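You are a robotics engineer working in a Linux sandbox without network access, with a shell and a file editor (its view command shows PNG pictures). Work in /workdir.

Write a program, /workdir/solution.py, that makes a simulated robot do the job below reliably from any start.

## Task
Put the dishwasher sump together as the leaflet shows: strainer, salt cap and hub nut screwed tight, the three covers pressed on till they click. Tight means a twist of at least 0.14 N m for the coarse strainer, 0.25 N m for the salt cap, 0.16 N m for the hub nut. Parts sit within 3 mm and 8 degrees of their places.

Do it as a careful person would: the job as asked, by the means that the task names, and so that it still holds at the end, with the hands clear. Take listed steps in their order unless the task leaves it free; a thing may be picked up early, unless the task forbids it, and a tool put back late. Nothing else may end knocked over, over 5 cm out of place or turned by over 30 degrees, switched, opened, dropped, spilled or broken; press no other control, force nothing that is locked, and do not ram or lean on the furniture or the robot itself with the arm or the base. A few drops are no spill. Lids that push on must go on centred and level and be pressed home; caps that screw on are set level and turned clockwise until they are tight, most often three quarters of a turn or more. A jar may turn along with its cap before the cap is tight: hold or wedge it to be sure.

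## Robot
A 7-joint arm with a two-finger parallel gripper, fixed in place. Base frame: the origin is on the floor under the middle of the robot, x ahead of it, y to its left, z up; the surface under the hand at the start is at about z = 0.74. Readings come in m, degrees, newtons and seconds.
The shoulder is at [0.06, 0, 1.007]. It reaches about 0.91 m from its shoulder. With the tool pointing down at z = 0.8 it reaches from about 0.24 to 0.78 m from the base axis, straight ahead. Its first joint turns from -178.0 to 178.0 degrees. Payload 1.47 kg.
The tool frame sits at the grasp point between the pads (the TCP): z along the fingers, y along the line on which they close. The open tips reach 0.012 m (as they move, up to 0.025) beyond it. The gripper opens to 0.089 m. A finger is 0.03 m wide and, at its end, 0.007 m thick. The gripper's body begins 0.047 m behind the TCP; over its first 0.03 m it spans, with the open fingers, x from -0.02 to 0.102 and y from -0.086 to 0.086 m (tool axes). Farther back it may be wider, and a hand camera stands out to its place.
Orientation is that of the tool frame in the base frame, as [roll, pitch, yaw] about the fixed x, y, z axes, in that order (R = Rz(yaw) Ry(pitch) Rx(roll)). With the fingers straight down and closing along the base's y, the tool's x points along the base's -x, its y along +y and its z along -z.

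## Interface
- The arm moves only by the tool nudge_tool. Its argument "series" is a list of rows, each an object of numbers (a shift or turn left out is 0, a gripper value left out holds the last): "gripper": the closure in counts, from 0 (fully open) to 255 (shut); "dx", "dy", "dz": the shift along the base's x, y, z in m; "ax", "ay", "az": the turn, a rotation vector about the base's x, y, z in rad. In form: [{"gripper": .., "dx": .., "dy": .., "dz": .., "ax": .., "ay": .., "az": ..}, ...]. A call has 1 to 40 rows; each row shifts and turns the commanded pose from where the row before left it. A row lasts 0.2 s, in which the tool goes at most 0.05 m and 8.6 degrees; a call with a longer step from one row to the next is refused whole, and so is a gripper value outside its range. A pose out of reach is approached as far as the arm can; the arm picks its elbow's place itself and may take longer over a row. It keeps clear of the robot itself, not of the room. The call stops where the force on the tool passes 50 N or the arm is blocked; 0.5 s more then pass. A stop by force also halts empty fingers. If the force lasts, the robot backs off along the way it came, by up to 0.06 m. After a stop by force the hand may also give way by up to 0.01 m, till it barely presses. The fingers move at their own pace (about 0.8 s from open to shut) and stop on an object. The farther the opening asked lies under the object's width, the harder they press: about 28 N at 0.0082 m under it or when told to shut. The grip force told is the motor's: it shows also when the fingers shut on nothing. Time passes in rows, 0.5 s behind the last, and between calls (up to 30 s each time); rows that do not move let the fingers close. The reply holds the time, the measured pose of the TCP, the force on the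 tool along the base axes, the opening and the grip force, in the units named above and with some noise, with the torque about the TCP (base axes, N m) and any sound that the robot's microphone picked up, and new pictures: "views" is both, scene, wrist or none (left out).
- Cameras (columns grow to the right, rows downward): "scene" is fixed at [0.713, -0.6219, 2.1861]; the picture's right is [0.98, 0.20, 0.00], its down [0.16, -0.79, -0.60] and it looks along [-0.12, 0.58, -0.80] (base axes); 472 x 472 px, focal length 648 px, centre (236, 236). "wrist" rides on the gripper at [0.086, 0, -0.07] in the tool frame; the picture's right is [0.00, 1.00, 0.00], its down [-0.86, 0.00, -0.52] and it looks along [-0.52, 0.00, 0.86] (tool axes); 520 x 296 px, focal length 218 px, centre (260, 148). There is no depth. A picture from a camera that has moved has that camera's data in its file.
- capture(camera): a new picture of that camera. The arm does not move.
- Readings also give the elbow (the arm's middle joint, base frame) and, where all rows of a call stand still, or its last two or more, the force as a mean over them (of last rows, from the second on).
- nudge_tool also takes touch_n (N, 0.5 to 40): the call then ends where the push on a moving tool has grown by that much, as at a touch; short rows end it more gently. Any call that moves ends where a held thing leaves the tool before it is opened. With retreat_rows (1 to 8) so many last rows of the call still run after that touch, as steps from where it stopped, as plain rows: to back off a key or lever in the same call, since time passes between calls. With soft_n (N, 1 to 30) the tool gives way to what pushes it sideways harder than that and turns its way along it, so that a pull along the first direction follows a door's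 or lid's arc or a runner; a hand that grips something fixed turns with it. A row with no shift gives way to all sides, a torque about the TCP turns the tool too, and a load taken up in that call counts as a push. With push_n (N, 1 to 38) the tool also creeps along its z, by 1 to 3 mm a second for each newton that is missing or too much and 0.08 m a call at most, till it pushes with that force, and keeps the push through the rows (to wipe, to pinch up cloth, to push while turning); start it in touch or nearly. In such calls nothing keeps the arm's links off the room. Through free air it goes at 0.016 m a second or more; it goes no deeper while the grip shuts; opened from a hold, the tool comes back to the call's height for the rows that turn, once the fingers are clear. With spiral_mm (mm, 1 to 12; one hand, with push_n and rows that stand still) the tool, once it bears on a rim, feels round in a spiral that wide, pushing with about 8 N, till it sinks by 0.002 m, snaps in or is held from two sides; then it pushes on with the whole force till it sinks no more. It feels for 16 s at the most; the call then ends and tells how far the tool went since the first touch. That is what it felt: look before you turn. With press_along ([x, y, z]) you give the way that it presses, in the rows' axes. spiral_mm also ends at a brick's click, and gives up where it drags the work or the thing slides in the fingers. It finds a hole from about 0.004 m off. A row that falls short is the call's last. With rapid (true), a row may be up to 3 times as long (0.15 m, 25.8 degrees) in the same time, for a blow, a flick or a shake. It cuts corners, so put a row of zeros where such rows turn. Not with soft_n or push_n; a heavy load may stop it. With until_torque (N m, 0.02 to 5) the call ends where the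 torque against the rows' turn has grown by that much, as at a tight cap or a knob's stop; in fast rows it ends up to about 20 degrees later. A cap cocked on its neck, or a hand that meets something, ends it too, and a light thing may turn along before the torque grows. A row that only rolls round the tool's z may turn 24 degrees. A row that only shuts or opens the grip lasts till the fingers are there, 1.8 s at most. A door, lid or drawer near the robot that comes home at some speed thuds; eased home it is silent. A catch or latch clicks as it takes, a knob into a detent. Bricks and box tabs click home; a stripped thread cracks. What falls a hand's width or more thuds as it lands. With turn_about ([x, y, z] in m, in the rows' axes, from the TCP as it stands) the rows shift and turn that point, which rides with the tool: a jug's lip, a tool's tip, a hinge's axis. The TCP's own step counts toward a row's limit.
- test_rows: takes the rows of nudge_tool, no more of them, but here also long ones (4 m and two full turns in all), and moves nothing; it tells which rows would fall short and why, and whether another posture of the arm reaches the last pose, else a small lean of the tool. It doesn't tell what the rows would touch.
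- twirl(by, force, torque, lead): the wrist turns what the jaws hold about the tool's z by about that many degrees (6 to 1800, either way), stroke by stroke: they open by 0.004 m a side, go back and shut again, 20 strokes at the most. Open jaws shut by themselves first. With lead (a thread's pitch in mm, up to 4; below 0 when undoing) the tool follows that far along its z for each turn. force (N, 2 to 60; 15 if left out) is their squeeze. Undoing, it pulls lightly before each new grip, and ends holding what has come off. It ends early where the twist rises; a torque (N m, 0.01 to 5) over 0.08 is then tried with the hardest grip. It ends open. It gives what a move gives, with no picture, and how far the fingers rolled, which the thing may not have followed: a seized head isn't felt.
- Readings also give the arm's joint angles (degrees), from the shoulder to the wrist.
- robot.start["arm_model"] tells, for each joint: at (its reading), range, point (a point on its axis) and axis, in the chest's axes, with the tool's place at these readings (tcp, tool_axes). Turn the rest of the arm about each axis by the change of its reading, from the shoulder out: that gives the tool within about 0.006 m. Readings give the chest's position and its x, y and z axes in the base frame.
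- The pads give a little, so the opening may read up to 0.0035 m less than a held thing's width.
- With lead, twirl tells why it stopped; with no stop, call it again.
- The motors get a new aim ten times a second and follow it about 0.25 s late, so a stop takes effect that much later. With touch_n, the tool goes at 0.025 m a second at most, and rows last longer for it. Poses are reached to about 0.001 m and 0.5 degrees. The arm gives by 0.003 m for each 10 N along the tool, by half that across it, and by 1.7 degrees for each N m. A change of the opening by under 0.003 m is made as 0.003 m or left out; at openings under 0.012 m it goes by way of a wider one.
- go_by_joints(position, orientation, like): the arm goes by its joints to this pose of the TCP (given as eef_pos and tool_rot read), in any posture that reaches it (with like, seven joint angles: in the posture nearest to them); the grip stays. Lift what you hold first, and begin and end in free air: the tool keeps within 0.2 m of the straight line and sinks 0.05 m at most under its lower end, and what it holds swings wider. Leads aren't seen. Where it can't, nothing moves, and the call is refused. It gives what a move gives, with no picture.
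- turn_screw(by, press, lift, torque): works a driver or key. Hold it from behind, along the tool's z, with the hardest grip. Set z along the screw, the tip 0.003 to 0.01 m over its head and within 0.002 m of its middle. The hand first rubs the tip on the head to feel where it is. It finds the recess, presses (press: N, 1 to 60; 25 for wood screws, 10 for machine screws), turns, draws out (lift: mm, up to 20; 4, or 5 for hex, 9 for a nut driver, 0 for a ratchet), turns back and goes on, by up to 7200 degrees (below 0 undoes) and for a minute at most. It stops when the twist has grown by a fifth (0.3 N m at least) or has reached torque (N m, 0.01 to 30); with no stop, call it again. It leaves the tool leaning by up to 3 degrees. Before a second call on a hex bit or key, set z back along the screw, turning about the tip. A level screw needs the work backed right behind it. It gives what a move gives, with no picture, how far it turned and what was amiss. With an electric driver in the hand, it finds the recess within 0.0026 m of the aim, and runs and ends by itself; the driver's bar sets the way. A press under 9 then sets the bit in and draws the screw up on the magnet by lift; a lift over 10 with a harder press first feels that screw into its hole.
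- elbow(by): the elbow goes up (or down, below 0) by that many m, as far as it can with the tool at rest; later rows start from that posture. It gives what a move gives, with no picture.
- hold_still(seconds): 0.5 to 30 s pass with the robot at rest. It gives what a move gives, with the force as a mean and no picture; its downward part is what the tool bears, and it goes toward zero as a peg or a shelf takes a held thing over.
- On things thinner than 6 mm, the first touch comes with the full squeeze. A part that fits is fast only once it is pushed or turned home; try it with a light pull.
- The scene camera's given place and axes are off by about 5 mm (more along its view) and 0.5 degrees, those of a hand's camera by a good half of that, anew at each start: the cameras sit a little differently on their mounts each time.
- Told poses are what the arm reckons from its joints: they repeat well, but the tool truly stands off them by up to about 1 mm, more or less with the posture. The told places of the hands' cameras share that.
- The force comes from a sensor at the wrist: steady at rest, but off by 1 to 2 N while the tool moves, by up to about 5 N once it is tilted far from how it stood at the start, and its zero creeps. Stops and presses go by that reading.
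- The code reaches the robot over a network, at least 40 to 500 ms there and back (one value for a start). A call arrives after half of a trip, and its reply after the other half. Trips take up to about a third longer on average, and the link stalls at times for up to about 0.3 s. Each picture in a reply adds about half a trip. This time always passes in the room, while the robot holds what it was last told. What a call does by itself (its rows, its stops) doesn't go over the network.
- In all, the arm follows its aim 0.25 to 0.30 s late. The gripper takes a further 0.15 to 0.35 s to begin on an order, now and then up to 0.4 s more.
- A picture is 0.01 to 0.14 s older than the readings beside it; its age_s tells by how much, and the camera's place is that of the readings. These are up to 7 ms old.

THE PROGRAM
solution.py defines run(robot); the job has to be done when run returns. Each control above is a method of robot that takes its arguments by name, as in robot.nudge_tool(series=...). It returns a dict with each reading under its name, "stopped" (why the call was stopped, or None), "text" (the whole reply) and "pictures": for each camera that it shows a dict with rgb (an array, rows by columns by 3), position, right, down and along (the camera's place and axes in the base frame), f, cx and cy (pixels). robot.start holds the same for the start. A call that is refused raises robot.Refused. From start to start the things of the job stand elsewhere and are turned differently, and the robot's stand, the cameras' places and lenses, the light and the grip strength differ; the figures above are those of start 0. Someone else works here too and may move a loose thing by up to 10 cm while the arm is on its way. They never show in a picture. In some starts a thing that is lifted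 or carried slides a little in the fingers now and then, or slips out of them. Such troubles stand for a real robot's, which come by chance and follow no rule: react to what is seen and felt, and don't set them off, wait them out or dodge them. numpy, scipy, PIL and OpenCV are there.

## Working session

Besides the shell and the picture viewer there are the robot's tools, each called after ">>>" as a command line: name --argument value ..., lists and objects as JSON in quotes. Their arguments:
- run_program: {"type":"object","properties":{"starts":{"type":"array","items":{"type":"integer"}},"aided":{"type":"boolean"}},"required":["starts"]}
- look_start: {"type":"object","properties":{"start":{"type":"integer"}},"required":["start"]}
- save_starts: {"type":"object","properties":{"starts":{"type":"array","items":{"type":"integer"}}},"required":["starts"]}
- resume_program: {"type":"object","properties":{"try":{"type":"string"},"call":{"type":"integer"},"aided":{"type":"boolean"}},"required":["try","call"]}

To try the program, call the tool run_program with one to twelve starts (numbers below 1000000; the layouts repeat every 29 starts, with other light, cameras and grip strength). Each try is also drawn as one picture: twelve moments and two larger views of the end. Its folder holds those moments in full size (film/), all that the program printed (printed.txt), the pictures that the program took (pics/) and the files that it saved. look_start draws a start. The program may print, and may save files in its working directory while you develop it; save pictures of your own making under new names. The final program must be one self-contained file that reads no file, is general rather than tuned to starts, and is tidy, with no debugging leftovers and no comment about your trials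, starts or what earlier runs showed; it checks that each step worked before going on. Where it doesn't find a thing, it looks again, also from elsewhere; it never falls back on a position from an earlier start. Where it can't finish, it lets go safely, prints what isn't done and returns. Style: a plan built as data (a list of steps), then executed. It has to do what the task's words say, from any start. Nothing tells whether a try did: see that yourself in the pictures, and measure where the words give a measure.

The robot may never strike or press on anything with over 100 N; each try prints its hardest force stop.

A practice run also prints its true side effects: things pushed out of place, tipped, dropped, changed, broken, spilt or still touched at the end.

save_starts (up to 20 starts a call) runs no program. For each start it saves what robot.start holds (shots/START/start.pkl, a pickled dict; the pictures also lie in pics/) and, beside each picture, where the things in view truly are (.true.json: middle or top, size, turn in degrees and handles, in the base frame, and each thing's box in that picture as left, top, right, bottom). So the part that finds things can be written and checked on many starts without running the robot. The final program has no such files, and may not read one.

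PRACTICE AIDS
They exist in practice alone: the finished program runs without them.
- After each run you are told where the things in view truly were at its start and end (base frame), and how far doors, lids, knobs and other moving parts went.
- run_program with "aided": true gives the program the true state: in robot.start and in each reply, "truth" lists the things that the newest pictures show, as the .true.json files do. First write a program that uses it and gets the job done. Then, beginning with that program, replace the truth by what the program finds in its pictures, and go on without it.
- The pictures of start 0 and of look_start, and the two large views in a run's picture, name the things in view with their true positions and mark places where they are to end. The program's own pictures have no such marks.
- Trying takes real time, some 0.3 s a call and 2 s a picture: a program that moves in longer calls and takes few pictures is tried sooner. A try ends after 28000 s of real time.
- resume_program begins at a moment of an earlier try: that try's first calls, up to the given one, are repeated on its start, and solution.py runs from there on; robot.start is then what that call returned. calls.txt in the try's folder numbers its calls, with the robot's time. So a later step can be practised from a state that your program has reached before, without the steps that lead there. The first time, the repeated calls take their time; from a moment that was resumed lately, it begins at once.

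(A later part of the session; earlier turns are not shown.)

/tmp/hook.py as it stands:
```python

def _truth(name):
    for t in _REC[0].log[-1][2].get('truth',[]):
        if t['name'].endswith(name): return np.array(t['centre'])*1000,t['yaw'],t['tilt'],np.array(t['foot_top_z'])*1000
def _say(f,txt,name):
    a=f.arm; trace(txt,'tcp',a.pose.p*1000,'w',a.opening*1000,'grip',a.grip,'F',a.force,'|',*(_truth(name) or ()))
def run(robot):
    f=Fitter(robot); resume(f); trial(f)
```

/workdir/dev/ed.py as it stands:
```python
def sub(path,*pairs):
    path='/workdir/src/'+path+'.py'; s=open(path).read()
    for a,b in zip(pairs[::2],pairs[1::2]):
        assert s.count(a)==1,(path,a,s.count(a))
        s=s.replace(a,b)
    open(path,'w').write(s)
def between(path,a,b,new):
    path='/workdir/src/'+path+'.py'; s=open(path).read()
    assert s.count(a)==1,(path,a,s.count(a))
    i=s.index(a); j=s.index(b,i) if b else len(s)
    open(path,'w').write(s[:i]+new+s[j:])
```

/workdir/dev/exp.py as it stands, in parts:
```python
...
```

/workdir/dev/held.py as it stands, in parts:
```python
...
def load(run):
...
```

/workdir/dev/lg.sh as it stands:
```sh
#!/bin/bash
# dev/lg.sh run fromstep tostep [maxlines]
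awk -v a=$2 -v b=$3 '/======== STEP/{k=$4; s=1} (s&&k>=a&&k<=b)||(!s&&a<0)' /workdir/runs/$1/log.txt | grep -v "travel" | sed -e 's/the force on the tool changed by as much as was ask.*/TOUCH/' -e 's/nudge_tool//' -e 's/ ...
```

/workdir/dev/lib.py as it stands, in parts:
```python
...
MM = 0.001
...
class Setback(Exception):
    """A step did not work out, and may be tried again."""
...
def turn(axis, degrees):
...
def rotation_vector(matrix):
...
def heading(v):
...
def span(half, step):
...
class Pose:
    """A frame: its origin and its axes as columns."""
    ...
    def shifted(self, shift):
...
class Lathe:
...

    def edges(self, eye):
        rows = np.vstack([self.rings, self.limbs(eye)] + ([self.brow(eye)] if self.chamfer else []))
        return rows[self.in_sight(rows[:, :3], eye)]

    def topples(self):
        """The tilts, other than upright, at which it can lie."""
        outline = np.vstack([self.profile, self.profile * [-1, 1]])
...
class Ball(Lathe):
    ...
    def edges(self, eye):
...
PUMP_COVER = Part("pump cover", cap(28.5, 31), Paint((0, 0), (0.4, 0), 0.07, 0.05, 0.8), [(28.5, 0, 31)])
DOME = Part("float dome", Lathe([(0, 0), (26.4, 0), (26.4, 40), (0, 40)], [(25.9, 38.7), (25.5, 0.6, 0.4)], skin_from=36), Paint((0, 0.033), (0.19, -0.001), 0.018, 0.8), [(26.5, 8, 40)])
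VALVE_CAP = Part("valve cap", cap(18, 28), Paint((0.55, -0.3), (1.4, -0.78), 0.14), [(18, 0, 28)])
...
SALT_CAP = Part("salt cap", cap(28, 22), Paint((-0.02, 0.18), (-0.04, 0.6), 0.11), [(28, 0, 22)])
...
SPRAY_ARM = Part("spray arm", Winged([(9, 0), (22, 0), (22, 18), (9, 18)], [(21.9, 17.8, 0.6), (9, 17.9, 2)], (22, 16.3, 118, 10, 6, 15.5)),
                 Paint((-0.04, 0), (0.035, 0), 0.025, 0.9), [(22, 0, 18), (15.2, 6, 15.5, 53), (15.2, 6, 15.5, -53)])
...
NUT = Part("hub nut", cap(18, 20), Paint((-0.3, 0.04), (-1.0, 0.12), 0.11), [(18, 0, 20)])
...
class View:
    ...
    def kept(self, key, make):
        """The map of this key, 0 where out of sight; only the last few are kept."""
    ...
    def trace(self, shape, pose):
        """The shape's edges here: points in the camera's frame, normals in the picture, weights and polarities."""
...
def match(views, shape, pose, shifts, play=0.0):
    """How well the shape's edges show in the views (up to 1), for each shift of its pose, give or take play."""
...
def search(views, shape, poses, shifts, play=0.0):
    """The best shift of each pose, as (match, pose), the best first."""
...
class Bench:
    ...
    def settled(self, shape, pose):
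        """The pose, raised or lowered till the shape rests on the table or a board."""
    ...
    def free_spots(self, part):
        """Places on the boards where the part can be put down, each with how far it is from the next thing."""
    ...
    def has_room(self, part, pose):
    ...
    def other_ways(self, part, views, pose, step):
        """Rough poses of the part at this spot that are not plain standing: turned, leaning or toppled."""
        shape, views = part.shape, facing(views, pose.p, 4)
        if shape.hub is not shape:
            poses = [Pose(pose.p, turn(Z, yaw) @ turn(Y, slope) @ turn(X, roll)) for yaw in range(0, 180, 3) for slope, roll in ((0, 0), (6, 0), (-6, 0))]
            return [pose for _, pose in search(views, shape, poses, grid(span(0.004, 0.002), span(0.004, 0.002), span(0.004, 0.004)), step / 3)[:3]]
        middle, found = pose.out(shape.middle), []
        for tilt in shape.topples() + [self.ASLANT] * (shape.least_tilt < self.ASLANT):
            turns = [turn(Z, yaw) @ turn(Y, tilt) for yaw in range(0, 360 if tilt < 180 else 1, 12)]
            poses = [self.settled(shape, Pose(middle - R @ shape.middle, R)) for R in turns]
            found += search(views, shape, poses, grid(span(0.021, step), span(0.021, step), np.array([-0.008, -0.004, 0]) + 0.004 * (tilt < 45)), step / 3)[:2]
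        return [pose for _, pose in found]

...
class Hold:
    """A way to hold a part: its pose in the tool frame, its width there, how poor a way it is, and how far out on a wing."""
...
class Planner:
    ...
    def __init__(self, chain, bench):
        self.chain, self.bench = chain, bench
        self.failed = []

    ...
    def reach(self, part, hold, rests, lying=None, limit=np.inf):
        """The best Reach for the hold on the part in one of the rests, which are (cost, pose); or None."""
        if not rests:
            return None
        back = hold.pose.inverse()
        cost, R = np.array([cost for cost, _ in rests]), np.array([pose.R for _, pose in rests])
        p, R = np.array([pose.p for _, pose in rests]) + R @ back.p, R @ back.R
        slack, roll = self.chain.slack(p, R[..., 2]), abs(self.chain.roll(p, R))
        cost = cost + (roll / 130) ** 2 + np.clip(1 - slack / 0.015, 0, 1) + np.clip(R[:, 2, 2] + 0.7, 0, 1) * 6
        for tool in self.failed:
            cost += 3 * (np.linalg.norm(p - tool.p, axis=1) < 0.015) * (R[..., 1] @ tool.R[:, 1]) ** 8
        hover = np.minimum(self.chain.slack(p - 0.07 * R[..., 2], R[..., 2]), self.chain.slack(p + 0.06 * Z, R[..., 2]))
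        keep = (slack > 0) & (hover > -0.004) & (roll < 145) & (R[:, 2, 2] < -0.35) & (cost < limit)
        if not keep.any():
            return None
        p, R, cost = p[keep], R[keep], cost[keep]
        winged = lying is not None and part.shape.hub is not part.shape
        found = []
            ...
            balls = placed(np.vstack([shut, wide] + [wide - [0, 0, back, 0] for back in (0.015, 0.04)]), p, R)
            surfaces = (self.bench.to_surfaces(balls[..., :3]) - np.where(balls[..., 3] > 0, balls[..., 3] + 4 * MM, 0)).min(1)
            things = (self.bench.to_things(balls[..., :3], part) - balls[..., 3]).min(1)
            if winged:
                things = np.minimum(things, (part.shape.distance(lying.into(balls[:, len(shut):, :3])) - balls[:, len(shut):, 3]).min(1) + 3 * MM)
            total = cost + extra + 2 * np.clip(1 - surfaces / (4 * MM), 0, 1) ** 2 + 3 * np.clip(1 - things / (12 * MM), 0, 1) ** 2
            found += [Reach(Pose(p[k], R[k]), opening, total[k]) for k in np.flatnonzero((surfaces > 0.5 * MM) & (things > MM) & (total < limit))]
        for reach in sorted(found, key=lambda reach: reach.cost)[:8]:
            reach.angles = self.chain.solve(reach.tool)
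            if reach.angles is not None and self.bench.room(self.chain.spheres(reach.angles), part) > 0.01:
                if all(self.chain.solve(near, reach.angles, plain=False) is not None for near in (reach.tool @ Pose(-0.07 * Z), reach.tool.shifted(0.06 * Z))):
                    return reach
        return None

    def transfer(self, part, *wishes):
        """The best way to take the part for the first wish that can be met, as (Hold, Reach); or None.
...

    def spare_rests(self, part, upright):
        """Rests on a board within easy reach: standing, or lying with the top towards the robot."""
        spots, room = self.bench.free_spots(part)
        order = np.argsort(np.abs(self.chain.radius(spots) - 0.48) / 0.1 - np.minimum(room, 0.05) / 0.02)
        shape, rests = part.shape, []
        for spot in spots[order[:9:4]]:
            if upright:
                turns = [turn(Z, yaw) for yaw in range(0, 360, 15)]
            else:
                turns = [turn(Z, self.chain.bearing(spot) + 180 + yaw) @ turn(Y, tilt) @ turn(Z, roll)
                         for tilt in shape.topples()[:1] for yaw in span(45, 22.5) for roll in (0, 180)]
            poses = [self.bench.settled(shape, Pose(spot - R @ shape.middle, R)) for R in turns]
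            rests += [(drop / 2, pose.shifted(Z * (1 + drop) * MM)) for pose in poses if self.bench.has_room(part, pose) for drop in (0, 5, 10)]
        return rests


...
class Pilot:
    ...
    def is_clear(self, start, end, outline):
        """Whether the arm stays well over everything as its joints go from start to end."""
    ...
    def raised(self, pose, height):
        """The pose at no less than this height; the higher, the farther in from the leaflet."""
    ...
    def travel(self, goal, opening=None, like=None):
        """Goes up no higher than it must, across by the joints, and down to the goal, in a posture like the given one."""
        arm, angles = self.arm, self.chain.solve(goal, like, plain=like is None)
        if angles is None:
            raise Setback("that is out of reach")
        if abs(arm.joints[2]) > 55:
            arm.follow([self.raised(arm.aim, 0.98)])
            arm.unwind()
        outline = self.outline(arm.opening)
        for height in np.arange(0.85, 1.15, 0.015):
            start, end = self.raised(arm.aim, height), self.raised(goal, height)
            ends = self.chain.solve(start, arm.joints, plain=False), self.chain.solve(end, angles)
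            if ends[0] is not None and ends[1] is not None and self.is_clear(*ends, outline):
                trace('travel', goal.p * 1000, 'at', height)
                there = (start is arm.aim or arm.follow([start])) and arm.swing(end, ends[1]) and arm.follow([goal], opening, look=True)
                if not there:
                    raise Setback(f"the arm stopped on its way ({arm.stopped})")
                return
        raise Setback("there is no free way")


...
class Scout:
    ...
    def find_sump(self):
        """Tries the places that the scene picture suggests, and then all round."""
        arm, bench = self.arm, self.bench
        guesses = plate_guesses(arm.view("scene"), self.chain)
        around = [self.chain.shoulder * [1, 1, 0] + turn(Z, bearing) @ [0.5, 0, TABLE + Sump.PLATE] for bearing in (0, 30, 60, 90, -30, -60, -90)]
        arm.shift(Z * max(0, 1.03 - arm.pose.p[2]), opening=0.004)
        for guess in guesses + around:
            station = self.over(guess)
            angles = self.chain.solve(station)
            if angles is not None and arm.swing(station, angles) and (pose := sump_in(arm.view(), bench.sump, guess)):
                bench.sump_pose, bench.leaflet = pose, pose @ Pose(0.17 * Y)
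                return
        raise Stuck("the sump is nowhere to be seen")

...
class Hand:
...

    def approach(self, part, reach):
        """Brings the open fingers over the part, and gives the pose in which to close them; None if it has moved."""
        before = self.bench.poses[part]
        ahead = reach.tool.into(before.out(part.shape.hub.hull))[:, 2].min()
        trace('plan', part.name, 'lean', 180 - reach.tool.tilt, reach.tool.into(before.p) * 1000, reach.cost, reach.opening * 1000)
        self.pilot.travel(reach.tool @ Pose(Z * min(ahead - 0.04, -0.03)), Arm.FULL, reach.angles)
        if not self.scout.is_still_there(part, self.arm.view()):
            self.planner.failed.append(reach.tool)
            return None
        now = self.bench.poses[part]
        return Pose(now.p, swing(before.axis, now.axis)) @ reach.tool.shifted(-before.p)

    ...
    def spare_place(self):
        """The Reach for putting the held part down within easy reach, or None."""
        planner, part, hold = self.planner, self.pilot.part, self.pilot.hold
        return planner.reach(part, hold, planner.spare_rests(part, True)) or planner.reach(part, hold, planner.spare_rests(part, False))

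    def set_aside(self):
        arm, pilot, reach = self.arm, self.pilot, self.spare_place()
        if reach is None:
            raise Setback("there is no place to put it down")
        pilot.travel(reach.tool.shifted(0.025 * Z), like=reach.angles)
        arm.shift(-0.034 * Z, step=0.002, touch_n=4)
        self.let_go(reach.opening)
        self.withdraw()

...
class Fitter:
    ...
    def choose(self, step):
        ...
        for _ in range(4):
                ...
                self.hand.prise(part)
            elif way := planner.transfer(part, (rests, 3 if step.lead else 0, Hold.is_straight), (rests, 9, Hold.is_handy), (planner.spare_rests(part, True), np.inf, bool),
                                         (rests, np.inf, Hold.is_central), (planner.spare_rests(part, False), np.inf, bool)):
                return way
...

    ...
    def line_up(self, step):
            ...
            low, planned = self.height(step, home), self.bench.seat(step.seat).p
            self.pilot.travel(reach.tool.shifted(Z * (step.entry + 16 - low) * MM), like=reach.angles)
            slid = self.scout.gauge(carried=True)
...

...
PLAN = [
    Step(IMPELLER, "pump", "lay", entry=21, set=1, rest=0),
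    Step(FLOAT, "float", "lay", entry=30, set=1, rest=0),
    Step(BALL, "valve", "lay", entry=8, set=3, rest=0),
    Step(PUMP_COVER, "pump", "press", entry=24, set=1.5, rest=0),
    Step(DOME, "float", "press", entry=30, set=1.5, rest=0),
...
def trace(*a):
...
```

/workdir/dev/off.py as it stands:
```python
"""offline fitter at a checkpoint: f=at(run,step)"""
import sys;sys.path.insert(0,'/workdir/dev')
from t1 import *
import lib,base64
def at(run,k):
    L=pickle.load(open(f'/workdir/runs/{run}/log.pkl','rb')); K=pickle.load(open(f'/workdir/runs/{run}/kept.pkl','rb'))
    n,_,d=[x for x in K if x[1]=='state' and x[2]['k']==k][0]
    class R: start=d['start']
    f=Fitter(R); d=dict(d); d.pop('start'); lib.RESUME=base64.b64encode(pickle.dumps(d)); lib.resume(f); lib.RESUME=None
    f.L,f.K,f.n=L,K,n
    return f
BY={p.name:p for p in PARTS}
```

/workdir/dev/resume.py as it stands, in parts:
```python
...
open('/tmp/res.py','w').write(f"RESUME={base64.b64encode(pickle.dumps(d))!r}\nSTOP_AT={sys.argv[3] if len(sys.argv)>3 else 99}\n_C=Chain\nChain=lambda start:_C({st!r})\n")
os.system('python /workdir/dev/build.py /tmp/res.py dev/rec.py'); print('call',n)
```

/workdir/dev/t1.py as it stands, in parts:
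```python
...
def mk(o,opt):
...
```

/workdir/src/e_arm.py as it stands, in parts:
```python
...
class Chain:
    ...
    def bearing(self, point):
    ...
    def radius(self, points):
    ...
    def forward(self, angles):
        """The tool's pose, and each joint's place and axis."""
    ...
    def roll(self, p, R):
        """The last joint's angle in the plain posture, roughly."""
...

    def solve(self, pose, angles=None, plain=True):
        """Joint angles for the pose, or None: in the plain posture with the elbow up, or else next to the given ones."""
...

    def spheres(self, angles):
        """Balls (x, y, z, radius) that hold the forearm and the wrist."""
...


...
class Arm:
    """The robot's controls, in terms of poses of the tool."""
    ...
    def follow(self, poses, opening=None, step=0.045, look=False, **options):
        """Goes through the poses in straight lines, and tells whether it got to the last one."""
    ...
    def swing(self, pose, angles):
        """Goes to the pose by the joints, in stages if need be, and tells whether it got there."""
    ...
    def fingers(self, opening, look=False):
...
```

```bash
cd /workdir && cat > /tmp/e1.py <<'E'
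import sys; sys.path.insert(0,'/workdir/dev')
from ed import *
between('e_arm','    def solve(self, pose, angles=None, plain=True):','    def spheres(','''    def solve(self, pose, angles, plain=True, in_plane=0):
        """Joint angles for the pose next to the given ones, or None. Plain ones keep the elbow up; the first rounds may keep the arm in its plane."""
        for k in range(60):
            tool, points, axes = self.forward(angles)
            error = np.concatenate([pose.p - tool.p, 0.2 * rotation_vector(pose.R @ tool.R.T)])
            if k >= 25 * plain and np.linalg.norm(error) < 0.3 * MM:
                return angles
            J = np.vstack([np.cross(axes, tool.p - points).T, 0.2 * axes.T]) * ([0, 1, 0, 1, 0, 1, 0] if k < in_plane else 1)
            pull = -np.radians(angles) * [0, 0, 0.3, 0, 0.06, 0, 0.02] * (plain and k < 20)
            step = pull + J.T @ np.linalg.solve(J @ J.T + 5e-5 * np.eye(6), error - J @ pull)
            angles = np.clip(angles + np.degrees(step) / max(1, np.abs(step).max() / 0.3), *self.limits)
        return None

    def posture(self, pose):
        """Joint angles for the pose with the arm not twisted, or None."""
        guess = np.array([self.bearing(pose.p - self.wrist_back * pose.axis), 15, 0, 100, 0, 70, self.roll(pose.p, pose.R)])
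        for in_plane in (0, 6):
            angles = self.solve(pose, guess, in_plane=in_plane)
            if angles is not None and abs(angles[2]) < 45 and abs(angles[4]) < 140:
                return angles
        return None

''')
sub('h_grips','reach.angles = self.chain.solve(reach.tool)','reach.angles = self.chain.posture(reach.tool)',
    '        self.failed = []','        self.tried = []','for tool in self.failed:','for tool in self.tried:')
sub('j_scout','angles = self.chain.solve(station)','angles = self.chain.posture(station)')
sub('i_pilot','arm, angles = self.arm, self.chain.solve(goal, like, plain=like is None)','arm, angles = self.arm, self.chain.posture(goal) if like is None else self.chain.solve(goal, like, plain=False)')
E
python /tmp/e1.py; grep -n "failed" src/*.py dev/*.py | cut -c1-170; cat src/z* dev/build.py dev/resume.py 2>/dev/null | head -120
```

```text
src/k_job.py:33:            self.planner.failed.append(reach.tool)
src/k_job.py:52:                self.planner.failed.append(tool)
src/k_job.py:58:            self.planner.failed.append(tool)
src/k_job.py:77:            self.planner.failed.append(reach.tool)
src/k_job.py:89:            self.planner.failed.append(reach.tool)
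src/k_job.py:107:            self.planner.failed.append(start)
src/k_job.py:115:            self.planner.failed.append(self.arm.aim)
src/k_job.py:289:                self.planner.failed.append(reach.tool)
dev/lib.py:1146:        self.failed = []
dev/lib.py:1166:        for tool in self.failed:
dev/lib.py:1513:            self.planner.failed.append(reach.tool)
dev/lib.py:1532:                self.planner.failed.append(tool)
dev/lib.py:1538:            self.planner.failed.append(tool)
dev/lib.py:1557:            self.planner.failed.append(reach.tool)
dev/lib.py:1569:            self.planner.failed.append(reach.tool)
dev/lib.py:1587:            self.planner.failed.append(start)
dev/lib.py:1595:            self.planner.failed.append(self.arm.aim)
dev/lib.py:1769:                self.planner.failed.append(reach.tool)
"""python dev/build.py [final] [extra files]: '#DEV ' lines are live in dev builds and dropped in final ones."""
import sys,glob,os,re
os.chdir('/workdir')
final='final' in sys.argv
src=''.join(open(f).read() for f in sorted(glob.glob('src/*.py')))
if final: src=''.join(l for l in src.splitlines(True) if not l.lstrip().startswith('#DEV '))
else: src=src.replace('#DEV ','')+open('dev/trace.py').read()
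if not final: open('dev/lib.py','w').write(src)
for extra in sys.argv[1:]:
    if extra!='final': src+='\n'+open(extra).read()
open('solution.py','w').write(src.rstrip('\n')+'\n')
compile(src,'solution.py','exec')
"""python dev/resume.py run step [stop]: builds solution.py to resume that run at that step; prints the call number"""
import sys,pickle,base64,os
run,k=sys.argv[1],int(sys.argv[2])
n,_,d=[x for x in pickle.load(open(f'/workdir/runs/{run}/kept.pkl','rb')) if x[1]=='state' and x[2]['k']==k][0]
st=d.pop('start'); st={a:st[a] for a in ('arm_model','chest position','chest axes','eef_pos','tool_rot')}
open('/tmp/res.py','w').write(f"RESUME={base64.b64encode(pickle.dumps(d))!r}\nSTOP_AT={sys.argv[3] if len(sys.argv)>3 else 99}\n_C=Chain\nChain=lambda start:_C({st!r})\n")
os.system('python /workdir/dev/build.py /tmp/res.py dev/rec.py'); print('call',n)
```

```bash
cd /workdir && cat > /tmp/e2.py <<'E'
import sys; sys.path.insert(0,'/workdir/dev')
from ed import *
sub('h_grips','        self.tried = []','        self.failed = []','for tool in self.tried:','for tool in self.failed:')
between('i_pilot','        outline = self.outline(arm.opening)',None,'''        wider = opening is not None and opening > arm.opening + 0.01
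        outline = np.vstack([self.outline(width) for width in [arm.opening] + [opening] * wider])
        for height in np.arange(0.85, 1.15, 0.015):
            start, end = self.raised(arm.aim, height), self.raised(goal, height)
            ends = self.chain.solve(start, arm.joints, plain=False), self.chain.solve(end, angles)
            if ends[0] is not None and ends[1] is not None and self.is_clear(*ends, outline):
                #DEV trace('travel', goal.p * 1000, 'at', height)
                across = (start is arm.aim or arm.follow([start])) and arm.swing(end, ends[1])
                if across and wider:
                    arm.fingers(opening)
                if not (across and arm.follow([goal], opening, look=True)):
                    raise Setback(f"the arm stopped on its way ({arm.stopped})")
                return
        raise Setback("there is no free way")
''')
sub('k_job','''    def approach(self, part, reach):
''','''    def go_near(self, reach, pose, opening=None):
        """Travels to a pose next to the Reach, and shuns that Reach from then on if there is no getting there."""
        try:
            self.pilot.travel(pose, opening, reach.angles)
        except Setback:
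            self.planner.failed.append(reach.tool)
            raise

    def approach(self, part, reach):
''',
'self.pilot.travel(reach.tool @ Pose(Z * min(ahead - 0.04, -0.03)), Arm.FULL, reach.angles)','self.go_near(reach, reach.tool @ Pose(Z * min(ahead - 0.04, -0.03)), Arm.FULL)',
'''        arm, pilot, reach = self.arm, self.pilot, self.spare_place()''','''        arm, reach = self.arm, self.spare_place()''',
'pilot.travel(reach.tool.shifted(0.025 * Z), like=reach.angles)','self.go_near(reach, reach.tool.shifted(0.025 * Z))',
'self.pilot.travel(reach.tool.shifted(Z * (step.entry + 16 - low) * MM), like=reach.angles)','self.hand.go_near(reach, reach.tool.shifted(Z * (step.entry + 16 - low) * MM))',
)
E
python /tmp/e2.py; python dev/build.py dev/rec.py; cat > /tmp/g.py <<'E'
import sys;sys.path.insert(0,'/workdir/dev')
from rp import *
import glob
for run in ['042_start114']:
    K=pickle.load(open(f'/workdir/runs/{run}/kept.pkl','rb'))
    for n,k,d in K:
        if k=='gauge' and d['name']=='spray arm': print(n)
E
python /tmp/g.py; dev/lg.sh 042_start114 11 11 40; cat dev/held.py | head -40; cat dev/t1.py
```

```text
245
249
281
285
[240] ======== STEP 11 spray arm clock 661.60
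[240] plan spray arm lean 7.50 [-1.2 0. 29.9] 0.64 88.00
[242] close look spray arm 0.58 [-0.6 0.8 0.2] 0.00 0.00
[245] gripped [-0.6 -0.1 -0.] 43.90 44.00 27.60 [0. -0.2 -0.8]
[245] gauge spray arm 0.61 [0.6 0.6 -0.] [0. 1.1 0.1] 
[246] lifted True [-0.2 0.2 -0.6]
[249] gauge spray arm 0.29 [0. -0.4 0.3] [3.4 0.3 -30.9] 
[249] sump now 0.66 [-0.2 -0. -0.] 0.07
[251] {'touch_n': 4} -> [551. 228.8 897.] F [-0.3, -0.8, -1.2] Tz 0.01 w 43.90 27.80 [] row 13: TOUCH
[251] down spray arm 88.77 [-0.1 -0.9] [-0.3 -0.8 -1.2]
[252] {'push_n': 8, 'spiral_mm': 3} -> [550.1 229. 876.9] F [-0.87, -1.0, 2.14] Tz 0.00 w 43.90 27.60 ['the tool went since the first touch: [-0.0009, 0.0001, -0.0198]'] row 5: it sank and b
[253] down spray arm 69.47 [-0.8 -1.1] [0.3 0. -1.9]
[256] sump now 0.79 [0.2 0.3 0.] 0.00
[256] ON SEAT spray arm 0.69 0.69 [0.2 -0.1 68.5] 0.33
[260] ON SEAT spray arm 0.65 0.65 [0.9 0.1 68.6] 0.68
[260] SETBACK spray arm it is not home
[263] sump now 0.85 [0.6 -0. -0.] -0.14
[263] ON SEAT spray arm 0.71 0.71 [0.4 -0. 67.8] 1.21
[267] ON SEAT spray arm 0.65 0.64 [0.5 0.1 68.7] 0.27
[267] plan spray arm lean 0.27 [-0. -0. 29.9] 0.82 88.00
[269] {} -> [551.4 226.8 907.2] F [-0.06, -0.73, 2.9] Tz 0.00 w 41.10 1.90 [] row 3: the force on the tool passed its limit at 50 N (the 
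[269] SETBACK spray arm the arm stopped on its way (stopped in row 3: the force on the tool passed its limit at 50 N (the readings are from after the stop); the commanded pose is now the mea
[272] sump now 0.81 [-0.4 -0.6 0.] 0.08
[272] ON SEAT spray arm 0.65 0.65 [0.1 -0.1 68.4] 0.37
[276] ON SEAT spray arm 0.65 0.65 [0.5 0.5 68.8] 1.39
[276] plan spray arm lean 1.39 [-0. 0. 29.9] 0.82 88.00
[278] close look spray arm 0.67 [-0.4 0.6 0.1] 1.27 1.39
[281] gripped [0.3 1.4 0.3] 43.90 44.00 28.00 [-3.6 -2.4 1.5]
[281] gauge spray arm 0.43 [0.4 0.4 0.] [0. 0.2 -0.1] 
[282] lifted True [-3.1 -1.1 -2.1]
[285] gauge spray arm 0.40 [0.1 -0.9 1.] [0. -0.2 1.4] 
[285] sump now 0.83 [-0. 0.7 -0.] 0.01
[287] down spray arm 70.22 [-0.5 -0.5] [-0.8 -1.3 -1.4]
[290] sump now 0.83 [-0.5 -0.1 -0.] 0.14
[290] ON SEAT spray arm 0.69 0.69 [0.1 0.4 67.5] 1.16
"""python dev/held.py run n,n,.. : held part with its model at the expected pose"""
import sys;sys.path.insert(0,'/workdir/dev')
from t1 import *
def load(run):
    L=pickle.load(open(f'/workdir/runs/{run}/log.pkl','rb')); K=pickle.load(open(f'/workdir/runs/{run}/kept.pkl','rb'))
    st=[d for n,k,d in K if k=='state'][0]
    return L,K,Optics(Pose(*st['seat']),st['grey'])
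BY={p.name:p for p in PARTS}
if __name__=='__main__':
    ims=[]
    for run,ns in zip(sys.argv[1::2],sys.argv[2::2]):
        L,K,opt=load(run)
        for n in map(int,ns.split(',')):
            d=[d for m,k,d in K if m==n and k=='gauge'][0]; v=mk(L[n][2],opt); part=BY[d['name']]; pose=Pose(*d['before'])
            ims.append(draw(v,[(part.shape,pose,(0,255,255))],2.5,(v.project(pose.out(part.shape.middle)),75),gain=1.6,txt=f'{n}'))
    sheet(ims,4,'/workdir/v/a.png')
import sys;sys.path.insert(0,'/workdir/dev')
from lib import *
from vw import *
np.set_printoptions(suppress=True,precision=2,linewidth=160)
def mk(o,opt):
    return View(o['pictures']['wrist'],opt,Pose(np.array(o['eef_pos']),Rotation.from_euler('xyz',o['tool_rot'],degrees=True).as_matrix()),o['gripper_width'])
def draw(v,items,k=3,box=None,gain=1.3,txt='',mask=False):
    rgb=v.rgb/v.optics.grey*75
    if mask: rgb=rgb+60*(1-v.open[...,None])*np.array([1,0,0])
    im=up(rgb,k,gain=gain)
    for sh,po,col in items:
        l,n,w,_=v.trace(sh,po)
        for p in v.pixels(l): cv2.circle(im,tuple(((p+.5)*k-.5).round().astype(int).clip(-9999,9999)),1 if k>=3 else 0,col,-1)
    if box is not None:
        c,h=box; c=np.clip(c,h,[520-h,296-h]).astype(int); im=im[int((c[1]-h)*k):int((c[1]+h)*k),int((c[0]-h)*k):int((c[0]+h)*k)].copy()
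    if txt: cv2.putText(im,txt,(4,14),0,0.45,(0,255,255),1)
    return im
```

```bash
cd /workdir && cat > /tmp/g.py <<'E'
import sys;sys.path.insert(0,'/workdir/dev')
from held import *
import glob,os
for run in sorted(os.path.basename(r) for r in glob.glob('/workdir/runs/03[4-9]_*')+glob.glob('/workdir/runs/04[0-2]_*')):
    try: L,K,opt=load(run)
    except Exception: continue
    for n,k,d in K:
        if k=='gauge' and d['name']=='spray arm':
            v=mk(L[n][2],opt); pose=Pose(*d['before']); sh=SPRAY_ARM.shape
            t=[t for t in L[n][2].get('truth',[]) if t['name'].endswith('spray arm')]
            ty=(t[0]['yaw']-heading(pose.R[:,0])+90)%180-90 if t else np.nan
            ys=span(36,1.5); sc=np.array([match([v],sh,pose@Pose(np.zeros(3),turn(Z,y)),np.zeros((1,3)),.5*MM)[0] for y in ys])
            print(run[-12:],n,'z %.3f true %.1f best %.1f (%.2f) at0 %.2f'%(pose.p[2],ty,ys[sc.argmax()],sc.max(),sc[abs(ys)<2].max()), 'median %.2f'%np.median(sc))
E
python /tmp/g.py
```

```text
035_start53 18 z 0.749 true -11.1 best -10.5 (0.68) at0 0.38 median 0.38
035_start53 32 z 0.748 true -12.3 best -12.0 (0.65) at0 0.34 median 0.33
035_start53 47 z 0.748 true -10.8 best -9.0 (0.63) at0 0.31 median 0.30
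035_start53 51 z 0.898 true -1.0 best 0.0 (0.66) at0 0.66 median 0.32
036_start36 54 z 0.752 true 0.3 best 0.0 (0.55) at0 0.55 median 0.30
036_start36 58 z 0.898 true -0.3 best 0.0 (0.26) at0 0.26 median 0.13
037_start61 251 z 0.747 true -14.0 best -13.5 (0.32) at0 0.14 median 0.09
037_start61 255 z 0.898 true -0.0 best 0.0 (0.31) at0 0.31 median 0.11
037_start63 252 z 0.752 true 0.3 best 1.5 (0.44) at0 0.44 median 0.20
037_start63 256 z 0.898 true -1.0 best -1.5 (0.50) at0 0.50 median 0.24
037_start64 263 z 0.747 true -15.0 best -12.0 (0.41) at0 0.28 median 0.20
037_start64 267 z 0.898 true -1.0 best -1.5 (0.40) at0 0.40 median 0.21
037_start65 286 z 0.738 true 5.5 best 6.0 (0.48) at0 0.36 median 0.26
037_start65 290 z 0.898 true -0.0 best -1.5 (0.38) at0 0.38 median 0.13
037_start66 318 z 0.752 true 0.0 best 0.0 (0.59) at0 0.59 median 0.33
037_start66 322 z 0.899 true -0.6 best 1.5 (0.41) at0 0.41 median 0.19
037_start67 279 z 0.740 true 0.2 best 0.0 (0.58) at0 0.58 median 0.33
037_start67 283 z 0.898 true 0.1 best 0.0 (0.46) at0 0.46 median 0.24
037_start70 281 z 0.740 true 9.7 best 10.5 (0.41) at0 0.18 median 0.15
037_start70 285 z 0.899 true 0.2 best 0.0 (0.46) at0 0.46 median 0.15
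037_start82 288 z 0.747 true -10.1 best -9.0 (0.58) at0 0.28 median 0.24
037_start82 292 z 0.898 true -0.3 best 0.0 (0.61) at0 0.61 median 0.28
039_start100 238 z 0.746 true -0.5 best -1.5 (0.60) at0 0.60 median 0.32
039_start100 242 z 0.898 true -0.2 best -1.5 (0.34) at0 0.34 median 0.10
039_start101 245 z 0.745 true 14.2 best 16.5 (0.49) at0 0.22 median 0.19
039_start101 249 z 0.899 true -0.8 best -1.5 (0.46) at0 0.46 median 0.10
039_start103 304 z 0.767 true -0.2 best -1.5 (0.61) at0 0.61 median 0.34
039_start103 308 z 0.898 true 0.1 best 0.0 (0.42) at0 0.42 median 0.13
039_start104 271 z 0.752 true 0.1 best 0.0 (0.67) at0 0.67 median 0.36
039_start104 275 z 0.899 true -0.3 best 0.0 (0.46) at0 0.46 median 0.24
039_start87 245 z 0.752 true 0.5 best 1.5 (0.54) at0 0.54 median 0.27
039_start87 249 z 0.898 true -0.7 best 1.5 (0.35) at0 0.35 median 0.17
039_start93 277 z 0.745 true 0.4 best 0.0 (0.62) at0 0.62 median 0.29
039_start93 281 z 0.898 true 0.1 best 0.0 (0.53) at0 0.53 median 0.27
039_start97 244 z 0.752 true -0.1 best 0.0 (0.57) at0 0.57 median 0.26
039_start97 248 z 0.898 true 0.2 best -1.5 (0.27) at0 0.27 median 0.17
040_start105 23 z 0.753 true -0.4 best 0.0 (0.55) at0 0.55 median 0.25
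040_start105 27 z 0.899 true -0.6 best -1.5 (0.40) at0 0.40 median 0.17
041_start88 203 z 0.766 true 0.1 best 0.0 (0.73) at0 0.73 median 0.33
041_start88 207 z 0.898 true -0.4 best 0.0 (0.46) at0 0.46 median 0.24
042_start107 254 z 0.752 true -0.3 best -1.5 (0.39) at0 0.39 median 0.17
042_start107 258 z 0.898 true 0.2 best 1.5 (0.27) at0 0.27 median 0.12
042_start108 248 z 0.746 true -10.2 best -9.0 (0.46) at0 0.35 median 0.27
042_start108 252 z 0.898 true -0.8 best 0.0 (0.46) at0 0.46 median 0.28
042_start109 249 z 0.740 true 14.5 best 15.0 (0.43) at0 0.20 median 0.21
042_start109 253 z 0.898 true 0.5 best 0.0 (0.61) at0 0.61 median 0.22
042_start114 245 z 0.752 true 0.4 best 0.0 (0.67) at0 0.67 median 0.38
042_start114 249 z 0.898 true 0.2 best 31.5 (0.21) at0 0.17 median 0.14
042_start114 281 z 0.847 true -0.7 best 0.0 (0.41) at0 0.41 median 0.21
042_start114 285 z 0.899 true -1.6 best -1.5 (0.23) at0 0.23 median 0.13
042_start115 289 z 0.745 true 9.2 best 10.5 (0.48) at0 0.33 median 0.21
042_start115 293 z 0.898 true -0.1 best -1.5 (0.62) at0 0.62 median 0.18
042_start117 259 z 0.752 true 15.1 best 15.0 (0.57) at0 0.31 median 0.28
042_start117 263 z 0.898 true -0.7 best 0.0 (0.51) at0 0.51 median 0.28
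042_start120 263 z 0.748 true -11.5 best -10.5 (0.34) at0 0.24 median 0.24
042_start120 267 z 0.898 true -0.5 best 0.0 (0.40) at0 0.40 median 0.27
042_start127 259 z 0.748 true 0.5 best 0.0 (0.59) at0 0.59 median 0.32
042_start127 263 z 0.898 true 0.4 best 0.0 (0.42) at0 0.42 median 0.20
042_start131 263 z 0.752 true -0.3 best 0.0 (0.74) at0 0.74 median 0.37
042_start131 267 z 0.899 true 0.3 best -1.5 (0.52) at0 0.52 median 0.24
```

```bash
cd /workdir && python - <<'E'
import sys; sys.path.insert(0,'/workdir/dev')
from ed import *
sub('j_scout','''        if shape.hub is not shape:
            load = search(''','''        if shape.hub is not shape and not carried:
            load = search(''')
E
python dev/build.py dev/rec.py; cat dev/closelooks.py /tmp/flip.py; grep -h "left the tool" runs/03[5-9]*/log.txt runs/04[0-2]*/log.txt | wc -l; for r in runs/03[5-9]* runs/04[0-2]*; do awk -v r=$r '/STEP/{s=$5" "$6} /left the tool/{print r,s,$5,$6,$7,$8}' $r/log.txt; done; ls -d runs/03[5-9]* runs/04[0-2]* | wc -l
```

```text
import pickle,glob,sys,re,numpy as np
M={};bad=[]
for b in sys.argv[1:]:
  for d in sorted(glob.glob(f'/workdir/runs/{b}_*')):
    L=pickle.load(open(d+'/log.pkl','rb'))
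    for l in open(d+'/log.txt'):
        m=re.match(r'\[(\d+)\] close look (.*?) (-?\d\.\d+) \[(.*)\] ([\d.]+) ([\d.]+)',l)
        if not m: continue
        n=int(m[1]); t=next((t for t in L[n][2].get('truth',[]) if t['name']==m[2]),None)
        if not t or float(m[3])<0.25: continue
        if abs(t['tilt']-float(m[5]))>6 and 'ball' not in m[2] and not ('mesh' in m[2] or 'float'==m[2][-5:]) or ('mesh' in m[2] or 'float'==m[2][-5:]) and min(abs(t['tilt']-float(m[5])),abs(180-t['tilt']-float(m[5])))>6: bad.append((d[-11:],n,m[2],m[3],m[5],t['tilt']))
        else: M.setdefault(m[2],[]).append(float(m[3]))
for k,v in M.items(): print(k,len(v),np.sort(v)[:6].round(2),np.median(v))
for b in bad: print(b)
def trial(f):
    b,h,pl=f.bench,f.hand,f.planner
    for part in (VALVE_CAP,PUMP_COVER,DOME,SALT_CAP,NUT):
        b.poses[part]=b.poses[part]@Pose(Z*part.shape.height,turn(X,180)); f.scout.doubted.add(part); f.scout.sights[part]=[]
        try:
            for stage in range(3):
                def choose():
                    w=pl.transfer(part,(pl.spare_rests(part,True),np.inf,bool),(pl.spare_rests(part,False),np.inf,bool))
                    if w is None: raise Setback('no way')
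                    return w
                h.grip(part,choose); h.lift(); h.set_aside(); _say(f,'PUT '+part.name,part.name); trace('believed',b.poses[part].out(part.shape.middle)*1000,b.poses[part].tilt)
                f.scout.look_about(b.poses[part].p,0.2); _say(f,'LATER '+part.name,part.name)
                if b.poses[part].tilt<20: break
            p=b.poses[part].out(part.shape.middle)
            f.look=f.scout.look_from(f.arm.gazing(p,0.16,f.arm.chain.bearing(p),0)); trace('FINAL',part.name)
        except Setback as e:
            trace('SETBACK',part.name,e); h.let_go(Arm.FULL); h.withdraw()
9
runs/035_start53 spray arm [868.1 -13.8 926.5] F
runs/035_start53 spray arm the arm stopped on
runs/035_start53 spray arm -> [888.7 -2.5 827.5]
runs/037_start64 float dome [588.4 362. 871.8] F
runs/039_start93 float dome [588.9 363.5 865.2] F
runs/041_start88 float dome [724.3 242.4 873.9] F
runs/042_start112 valve cap [227.5 547.5 879.9] F
runs/042_start112 valve cap the arm stopped on
runs/042_start115 salt cap [552.4 269. 843.2] F
37awk: fatal: cannot open file `runs/039_start102/log.txt' for reading: No such file or directory
awk: fatal: cannot open file `runs/039_start91/log.txt' for reading: No such file or directory
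awk: fatal: cannot open file `runs/039_start98/log.txt' for reading: No such file or directory
```

```bash
cd /workdir && cat > /tmp/e3.py <<'E'
import sys; sys.path.insert(0,'/workdir/dev')
from ed import *
between('h_grips','    def spare_rests(self, part, upright):',None,'''    def spare_rests(self, part, tilt):
        """Rests on a board within easy reach: on either end, or lying, best with the top towards the robot."""
        spots, room = self.bench.free_spots(part)
        shape, chosen, rests = part.shape, [], []
        for spot in spots[np.argsort(np.abs(self.chain.radius(spots) - 0.48) / 0.1 - np.minimum(room, 0.05) / 0.02)]:
            if len(chosen) < 4 and all(np.linalg.norm(spot - other) > 0.05 for other in chosen):
                chosen.append(spot)
        for spot in chosen:
            if tilt % 180:
                turns = [(abs(yaw) / 60, turn(Z, self.chain.bearing(spot) + 180 + yaw) @ turn(Y, lying) @ turn(Z, roll))
                         for lying in shape.topples()[:1] for yaw in span(90, 22.5) for roll in (0, 180)]
            else:
                turns = [(0.0, turn(Z, yaw) @ turn(Y, tilt)) for yaw in range(0, 360, 15)]
            poses = [(cost, self.bench.settled(shape, Pose(spot - R @ shape.middle, R))) for cost, R in turns]
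            rests += [(cost + drop / 2, pose.shifted(Z * (1 + drop) * MM)) for cost, pose in poses if self.bench.has_room(part, pose) for drop in (0, 5, 10)]
        return rests

''')
sub('k_job','''        return planner.reach(part, hold, planner.spare_rests(part, True)) or planner.reach(part, hold, planner.spare_rests(part, False))''',
'''        return next(filter(None, (planner.reach(part, hold, planner.spare_rests(part, tilt)) for tilt in (0, 90, 180))), None)''',
'planner.spare_rests(part, True), np.inf','planner.spare_rests(part, 0), np.inf','planner.spare_rests(part, False), np.inf','planner.spare_rests(part, 90), np.inf')
sub('b_shapes','''    def edges(self, eye):
        return np.vstack([super().edges(eye), self.outline])
''','''    def edges(self, eye):
        return np.vstack([super().edges(eye), self.outline])

    def topples(self):
        return []
''')
E
python /tmp/e3.py; python dev/build.py dev/rec.py; cat > /tmp/t.py <<'E'
import sys;sys.path.insert(0,'/workdir/dev')
from off import *
import time
for run,step in (('042_start107',3),('042_start112',3),('042_start120',3),('042_start114',3)):
  f=at(run,step); b,pl=f.bench,f.planner
  for part in (VALVE_CAP,PUMP_COVER,DOME,SALT_CAP,NUT):
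    old=b.poses[part]; b.poses[part]=old@Pose(Z*part.shape.height,turn(X,180)); t=time.time()
    R=pl.spare_rests(part,90); w=pl.transfer(part,(R,np.inf,bool)); out=[run[-3:],part.name,'r %.2f tilt %.0f'%(f.arm.chain.radius(old.p),old.tilt),part.shape.topples(),len(R)]
    if w:
        hold,take=w; give=pl.reach(part,hold,R); out+=['pitch %.0f leans %.0f %.0f'%(hold.pitch,180-take.tool.tilt,180-give.tool.tilt)]
        b.poses[part]=b.settled(part.shape,give.tool@hold.pose); st=[s for s in PLAN if s.part is part][0]; rests=f.rests(st)
        w=pl.transfer(part,(rests,9,Hold.is_handy),(pl.spare_rests(part,0),np.inf,bool))
        out+=[w and 'then pitch %.0f lean %.0f'%(w[0].pitch,180-w[1].tool.tilt)]
    print(*out,'%.1fs'%(time.time()-t)); b.poses[part]=old
E
python /tmp/t.py
```

```text
107 valve cap r 0.63 tilt 0 [90.0] 216 pitch 128 leans 52 38 then pitch 38 lean 52 6.8s
107 pump cover r 0.59 tilt 0 [90.0] 216 pitch 135 leans 45 45 then pitch 38 lean 52 7.5s
107 float dome r 0.57 tilt 25 [90.0] 216 pitch 112 leans 43 22 then pitch 38 lean 53 2.9s
107 salt cap r 0.63 tilt 0 [90.0] 216 pitch 128 leans 53 38 then pitch 30 lean 60 9.7s
107 hub nut r 0.81 tilt 0 [90.0] 216 pitch 120 leans 60 30 then pitch 45 lean 45 3.9s
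112 valve cap r 0.57 tilt 0 [90.0] 216 pitch 128 leans 53 38 then pitch 38 lean 52 3.2s
112 pump cover r 0.54 tilt 0 [90.0] 216 pitch 128 leans 52 38 then pitch 38 lean 52 2.9s
112 float dome r 0.69 tilt 14 [90.0] 216 pitch 120 leans 47 30 then pitch 45 lean 45 1.5s
112 salt cap r 0.35 tilt 0 [90.0] 216 pitch 142 leans 37 52 then pitch 38 lean 52 26.5s
112 hub nut r 0.78 tilt 0 [90.0] 216 pitch 135 leans 45 45 then pitch 45 lean 45 5.8s
120 valve cap r 0.56 tilt 0 [90.0] 216 pitch 128 leans 52 38 then pitch 45 lean 49 3.6s
120 pump cover r 0.53 tilt 0 [90.0] 216 pitch 128 leans 52 38 then pitch 38 lean 52 3.4s
120 float dome r 0.58 tilt 0 [90.0] 216 pitch 128 leans 52 38 then pitch 30 lean 60 2.8s
120 salt cap r 0.64 tilt 0 [90.0] 216 pitch 135 leans 45 45 then pitch 45 lean 45 12.4s
120 hub nut r 0.44 tilt 0 [90.0] 216 pitch 120 leans 60 30 then pitch 38 lean 52 15.0s
114 valve cap r 0.51 tilt 0 [90.0] 216 pitch 128 leans 52 38 then pitch 38 lean 52 4.4s
114 pump cover r 0.47 tilt 0 [90.0] 216 pitch 135 leans 45 45 then pitch 45 lean 45 9.7s
114 float dome r 0.53 tilt 0 [90.0] 216 pitch 135 leans 45 45 then pitch 45 lean 45 6.9s
114 salt cap r 0.48 tilt 0 [90.0] 216 pitch 128 leans 53 38 then pitch 30 lean 60 8.3s
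114 hub nut r 0.76 tilt 0 [90.0] 216 pitch 128 leans 52 38 None 27.2s
```

```bash
cd /workdir && sed -i -e 's/spare_rests(part,True)/spare_rests(part,0)/' -e 's/spare_rests(part,False)/spare_rests(part,90)/' -e 's/(VALVE_CAP,PUMP_COVER,DOME,SALT_CAP,NUT)/(PUMP_COVER,SALT_CAP,VALVE_CAP)/' /tmp/flip.py && python dev/exp.py 042_start107 3 /tmp/flip.py
```

```text
call 72
 
```

>>> resume_program --try "042_start107" --call 72 --aided true

```text
start 107: the program ran to its end; ended at 544 s after 140 calls; force stops 0; side effects: none; picture: runs/044_start107/film.png
truly, at the start (base frame, m): dishwasher sump middle [0.506, 0.353, 0.811], turned -44.0 degrees; valve ball middle [0.313, 0.581, 0.762], turned 105.0 degrees; pump impeller middle [0.457, 0.579, 0.758], turned 146.0 degrees; mesh filter middle [0.305, 0.492, 0.771], turned 0.0 degrees; flood float middle [0.351, 0.271, 0.751], turned -40.0 degrees; salt cap seal middle [0.6, 0.11, 0.763], turned -42.0 degrees; bearing ring middle [0.661, 0.054, 0.763], turned -42.0 degrees; spray arm middle [0.834, 0.106, 0.761], turned 39.0 degrees; thrust washer middle [0.725, 0.125, 0.762], turned -42.0 degrees; valve cap middle [0.21, 0.612, 0.766], turned -48.0 degrees; pump cover middle [0.26, 0.556, 0.767], turned -48.0 degrees; coarse strainer middle [0.124, 0.462, 0.768], turned -158.0 degrees; float dome middle [0.096, 0.578, 0.769], turned 125.0 degrees; salt cap middle [0.663, 0.18, 0.763], turned -42.0 degrees; hub nut middle [0.87, 0.029, 0.75], turned -128.0 degrees
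truly, at the end (base frame, m): dishwasher sump middle [0.505, 0.352, 0.811], turned -45.0 degrees; mesh filter middle [0.305, 0.492, 0.771], turned 0.0 degrees; flood float middle [0.619, 0.325, 0.789], turned -53.0 degrees; spray arm middle [0.834, 0.106, 0.761], turned 39.0 degrees; valve cap middle [0.244, 0.425, 0.766], turned 20.0 degrees; pump cover middle [0.324, 0.604, 0.767], turned -95.0 degrees; coarse strainer middle [0.124, 0.462, 0.768], turned -158.0 degrees; float dome middle [0.096, 0.578, 0.769], turned 125.0 degrees; salt cap middle [0.207, 0.525, 0.763], turned -49.0 degrees; hub nut middle [0.87, 0.029, 0.75], turned -128.0 degrees; sump parts board middle [0.263, 0.553, 0.748], turned -48.0 degrees; dishtowel middle [0.404, 0.766, 0.768], its own corners [[0.359, 0.749, 0.741], [0.338, 0.814, 0.766], [0.327, 0.779, 0.768], [0.516, 0.71, 0.754]], 16% lying open
```

```bash
cd /workdir && dev/lg.sh 044_start107 -1 20 90 | cut -c1-170; cat dev/crop.py
```

```text
[0] plan pump cover lean 45.00 [7. -0. 6.5] 0.21 71.00
[2] close look pump cover 0.89 [-1.1 0.7 0.1] 178.83 180.00
[5] gripped [0. -0.7 -0.1] 57.60 57.00 27.70 [0.2 0.4 0.4]
[5] gauge pump cover 0.63 [1. 0.4 -0.] [0. 0. 1.3] 
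[6] lifted True [0.1 0. -0.5]
[10] {'touch_n': 4} -> [258.3 459.4 792.4] F [0.2, 0.3, 1.6] Tz 0.03 w 56.90 26.60 [] row 16: TOUCH
[13] PUT pump cover tcp [294.7 473.7 831.] w 88.80 grip 0.00 F [0.5 0.2 0.9] | [247. 445. 780.] -67.00 90 [740. 819.]
[13] believed [245.2 453.7 782.2] 90.19
[18] LATER pump cover tcp [312.7 396.2 876.4] w 3.20 grip 0.00 F [0.2 0.3 0.1] | [247. 445. 780.] -67.00 90 [740. 819.]
[18] plan pump cover lean 52.69 [13.4 -0. 27.7] 0.84 71.00
[22] close look pump cover 0.25 [0.2 -1.5 -0.2] 89.44 90.19
[27] board 1.45 1.53 [1. 0.9 -0.] 0.13
[27] seen pump cover 0.64 [233.7 438.6 780.2] 89.31
[27] plan pump cover lean 44.81 [-15. 0. 28.4] 0.08 71.00
[30] close look pump cover 0.72 [-3.6 0.6 -1.6] 86.28 89.31
[33] gripped [0.2 0.7 0.4] 56.90 57.00 28.00 [0.2 0.4 0.4]
[33] gauge pump cover 0.50 [0.6 0.1 0.2] [-0. -0.1 -1.1] 
[34] lifted True [0.1 0.1 -0.5]
[38] {'touch_n': 4} -> [318.4 596.6 784.4] F [0.5, 0.4, 0.9] Tz 0.03 w 56.90 27.80 [] row 16: TOUCH
[41] PUT pump cover tcp [298.2 561.5 822.9] w 88.80 grip 0.10 F [0.3 0.5 0.5] | [324. 604. 767.] -95.00 0 [752. 783.]
[41] believed [323.6 605.9 769.5] 0.40
[47] LATER pump cover tcp [377.6 541.4 848.5] w 4.80 grip 0.10 F [0.7 0.6 0.] | [324. 604. 767.] -95.00 0 [752. 783.]
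[50] FINAL pump cover
[50] plan salt cap lean 52.50 [0.7 -0. 10.9] 0.68 70.00
[54] close look salt cap 0.89 [1. 0.2 -0.9] 177.06 180.00
[57] gripped [-0.9 0.1 0.4] 54.80 56.00 28.00 [0.7 0.5 -0.]
[57] gauge salt cap 0.43 [-0.3 0.4 -0.] [0. 0. 1.5] 
[58] lifted True [0.5 -0. -0.5]
[62] {'touch_n': 4} -> [223. 471.8 789.5] F [0.6, 0.3, 1.0] Tz -0.03 w 54.80 27.60 [] row 16: TOUCH
[65] PUT salt cap tcp [233.3 503. 832.8] w 88.30 grip 0.10 F [0.5 0.4 0.8] | [218. 456. 780.] -18.00 90 [741. 819.]
[65] believed [217.5 454.5 780.8] 90.04
[70] LATER salt cap tcp [278.4 405.1 874.7] w 3.20 grip 0.10 F [0.6 0.3 0.1] | [218. 456. 780.] -18.00 90 [741. 819.]
[70] plan salt cap lean 60.04 [9.5 0. 27.1] 1.20 70.00
[74] close look salt cap 0.76 [1.7 2.4 -0.1] 91.53 90.04
[77] gripped [0.4 0.5 0.7] 54.80 56.00 27.50 [0.6 0.8 0.5]
[77] gauge salt cap 0.65 [0.2 0.2 -0.] [-0. -0.7 0.7] 
[78] lifted True [-0.1 0.1 -0.2]
[79] REFUSED go_by_joints it found no way there; nothing moved
[83] {'touch_n': 4} -> [207.5 530.9 781.6] F [0.6, 0.3, 0.4] Tz -0.03 w 54.80 27.50 [] row 16: TOUCH
[86] PUT salt cap tcp [214.4 556. 829.7] w 88.10 grip 0.00 F [0.6 0.4 0.7] | [207. 525. 763.] -49.00 180 [752. 774.]
[86] believed [206.4 526.3 763.4] 0.03
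[92] LATER salt cap tcp [268.2 470.4 846.4] w 3.20 grip 0.10 F [0.7 0.6 0.1] | [207. 525. 763.] -49.00 180 [752. 774.]
[95] FINAL salt cap
[95] plan valve cap lean 52.50 [7.1 0. 11.7] 0.74 50.00
[99] close look valve cap 0.87 [-0.2 0.6 -0.1] 178.07 180.00
[102] gripped [0.3 -0.8 0.1] 35.20 36.00 27.80 [0.5 0.8 0.6]
[102] gauge valve cap 0.80 [0.7 0.2 0.] [0. 0.4 0.9] 
[103] lifted True [-0.2 -0.1 -0.5]
[107] {'touch_n': 4} -> [249.8 438.5 783.9] F [0.8, 0.8, 0.4] Tz -0.03 w 35.20 28.00 [] row 17: TOUCH
[110] PUT valve cap tcp [262.8 469.5 826.8] w 88.80 grip 0.00 F [0.6 0.3 0.4] | [244. 423. 770.] -23.00 90 [745. 795.]
[110] believed [243.9 424.8 769.5] 89.90
[115] LATER valve cap tcp [302.5 374.4 863.7] w 4.00 grip 0.10 F [0.4 0.6 -0.1] | [244. 423. 770.] -23.00 90 [745. 795.]
[115] plan valve cap lean 52.40 [8.5 0. 31.4] 0.62 50.00
[119] close look valve cap 0.86 [1.6 -0.8 0.] 90.70 89.90
[122] gripped [-0.2 0.3 0.] 35.20 36.00 27.70 [0.8 0.9 0.7]
[122] gauge valve cap 0.64 [0.1 -0. -0.] [0. -0.3 -0.3] 
[123] lifted True [0.4 -0.1 -0.2]
[127] {'touch_n': 4} -> [246.6 436.6 781.7] F [0.6, 0.0, 0.4] Tz -0.04 w 35.20 28.10 [] row 17: TOUCH
[130] PUT valve cap tcp [255.2 468.8 825.6] w 88.30 grip 0.10 F [0.8 0.4 0.7] | [244. 425. 766.] 20.00 180 [752. 780.]
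[130] believed [243.5 424.8 765.6] 0.14
[136] LATER valve cap tcp [296.3 361.4 845.8] w 4.30 grip 0.00 F [0.7 0.8 0.3] | [244. 425. 766.] 20.00 180 [752. 780.]
[139] FINAL valve cap
[139] wall 315.20 cpu 80.05 MB 156.02 pics 43
"""python dev/crop.py run name n,n .. : crops around the true place of a part"""
import sys;sys.path.insert(0,'/workdir/dev')
from held import *
ims=[]
a=sys.argv[1:]
for run,name,ns in zip(a[0::3],a[1::3],a[2::3]):
    L=pickle.load(open(f'/workdir/runs/{run}/log.pkl','rb')); opt=Optics()
    for n in map(int,ns.split(',')):
        while 'wrist' not in L[n][2].get('pictures',{}): n+=1
        T=[t for m in [*range(n,-1,-1)] for t in L[m][2].get('truth',[]) if t['name']==name]
        v=mk(L[n][2],opt); ims.append(draw(v,[],2.6,(v.project(np.array(T[0]['centre'])),60),gain=1.6,txt=f'{n} T{T[0]["tilt"]}'))
sheet(ims,4,'/workdir/v/a.png')
```

```bash
cd /workdir && python dev/crop.py 044_start107 "pump cover" 2,13,22,30 044_start107 "salt cap" 54,65,74,86,92,95 044_start107 "valve cap" 99,110,119,130,136,139 && echo ok
```

```text
ok
```

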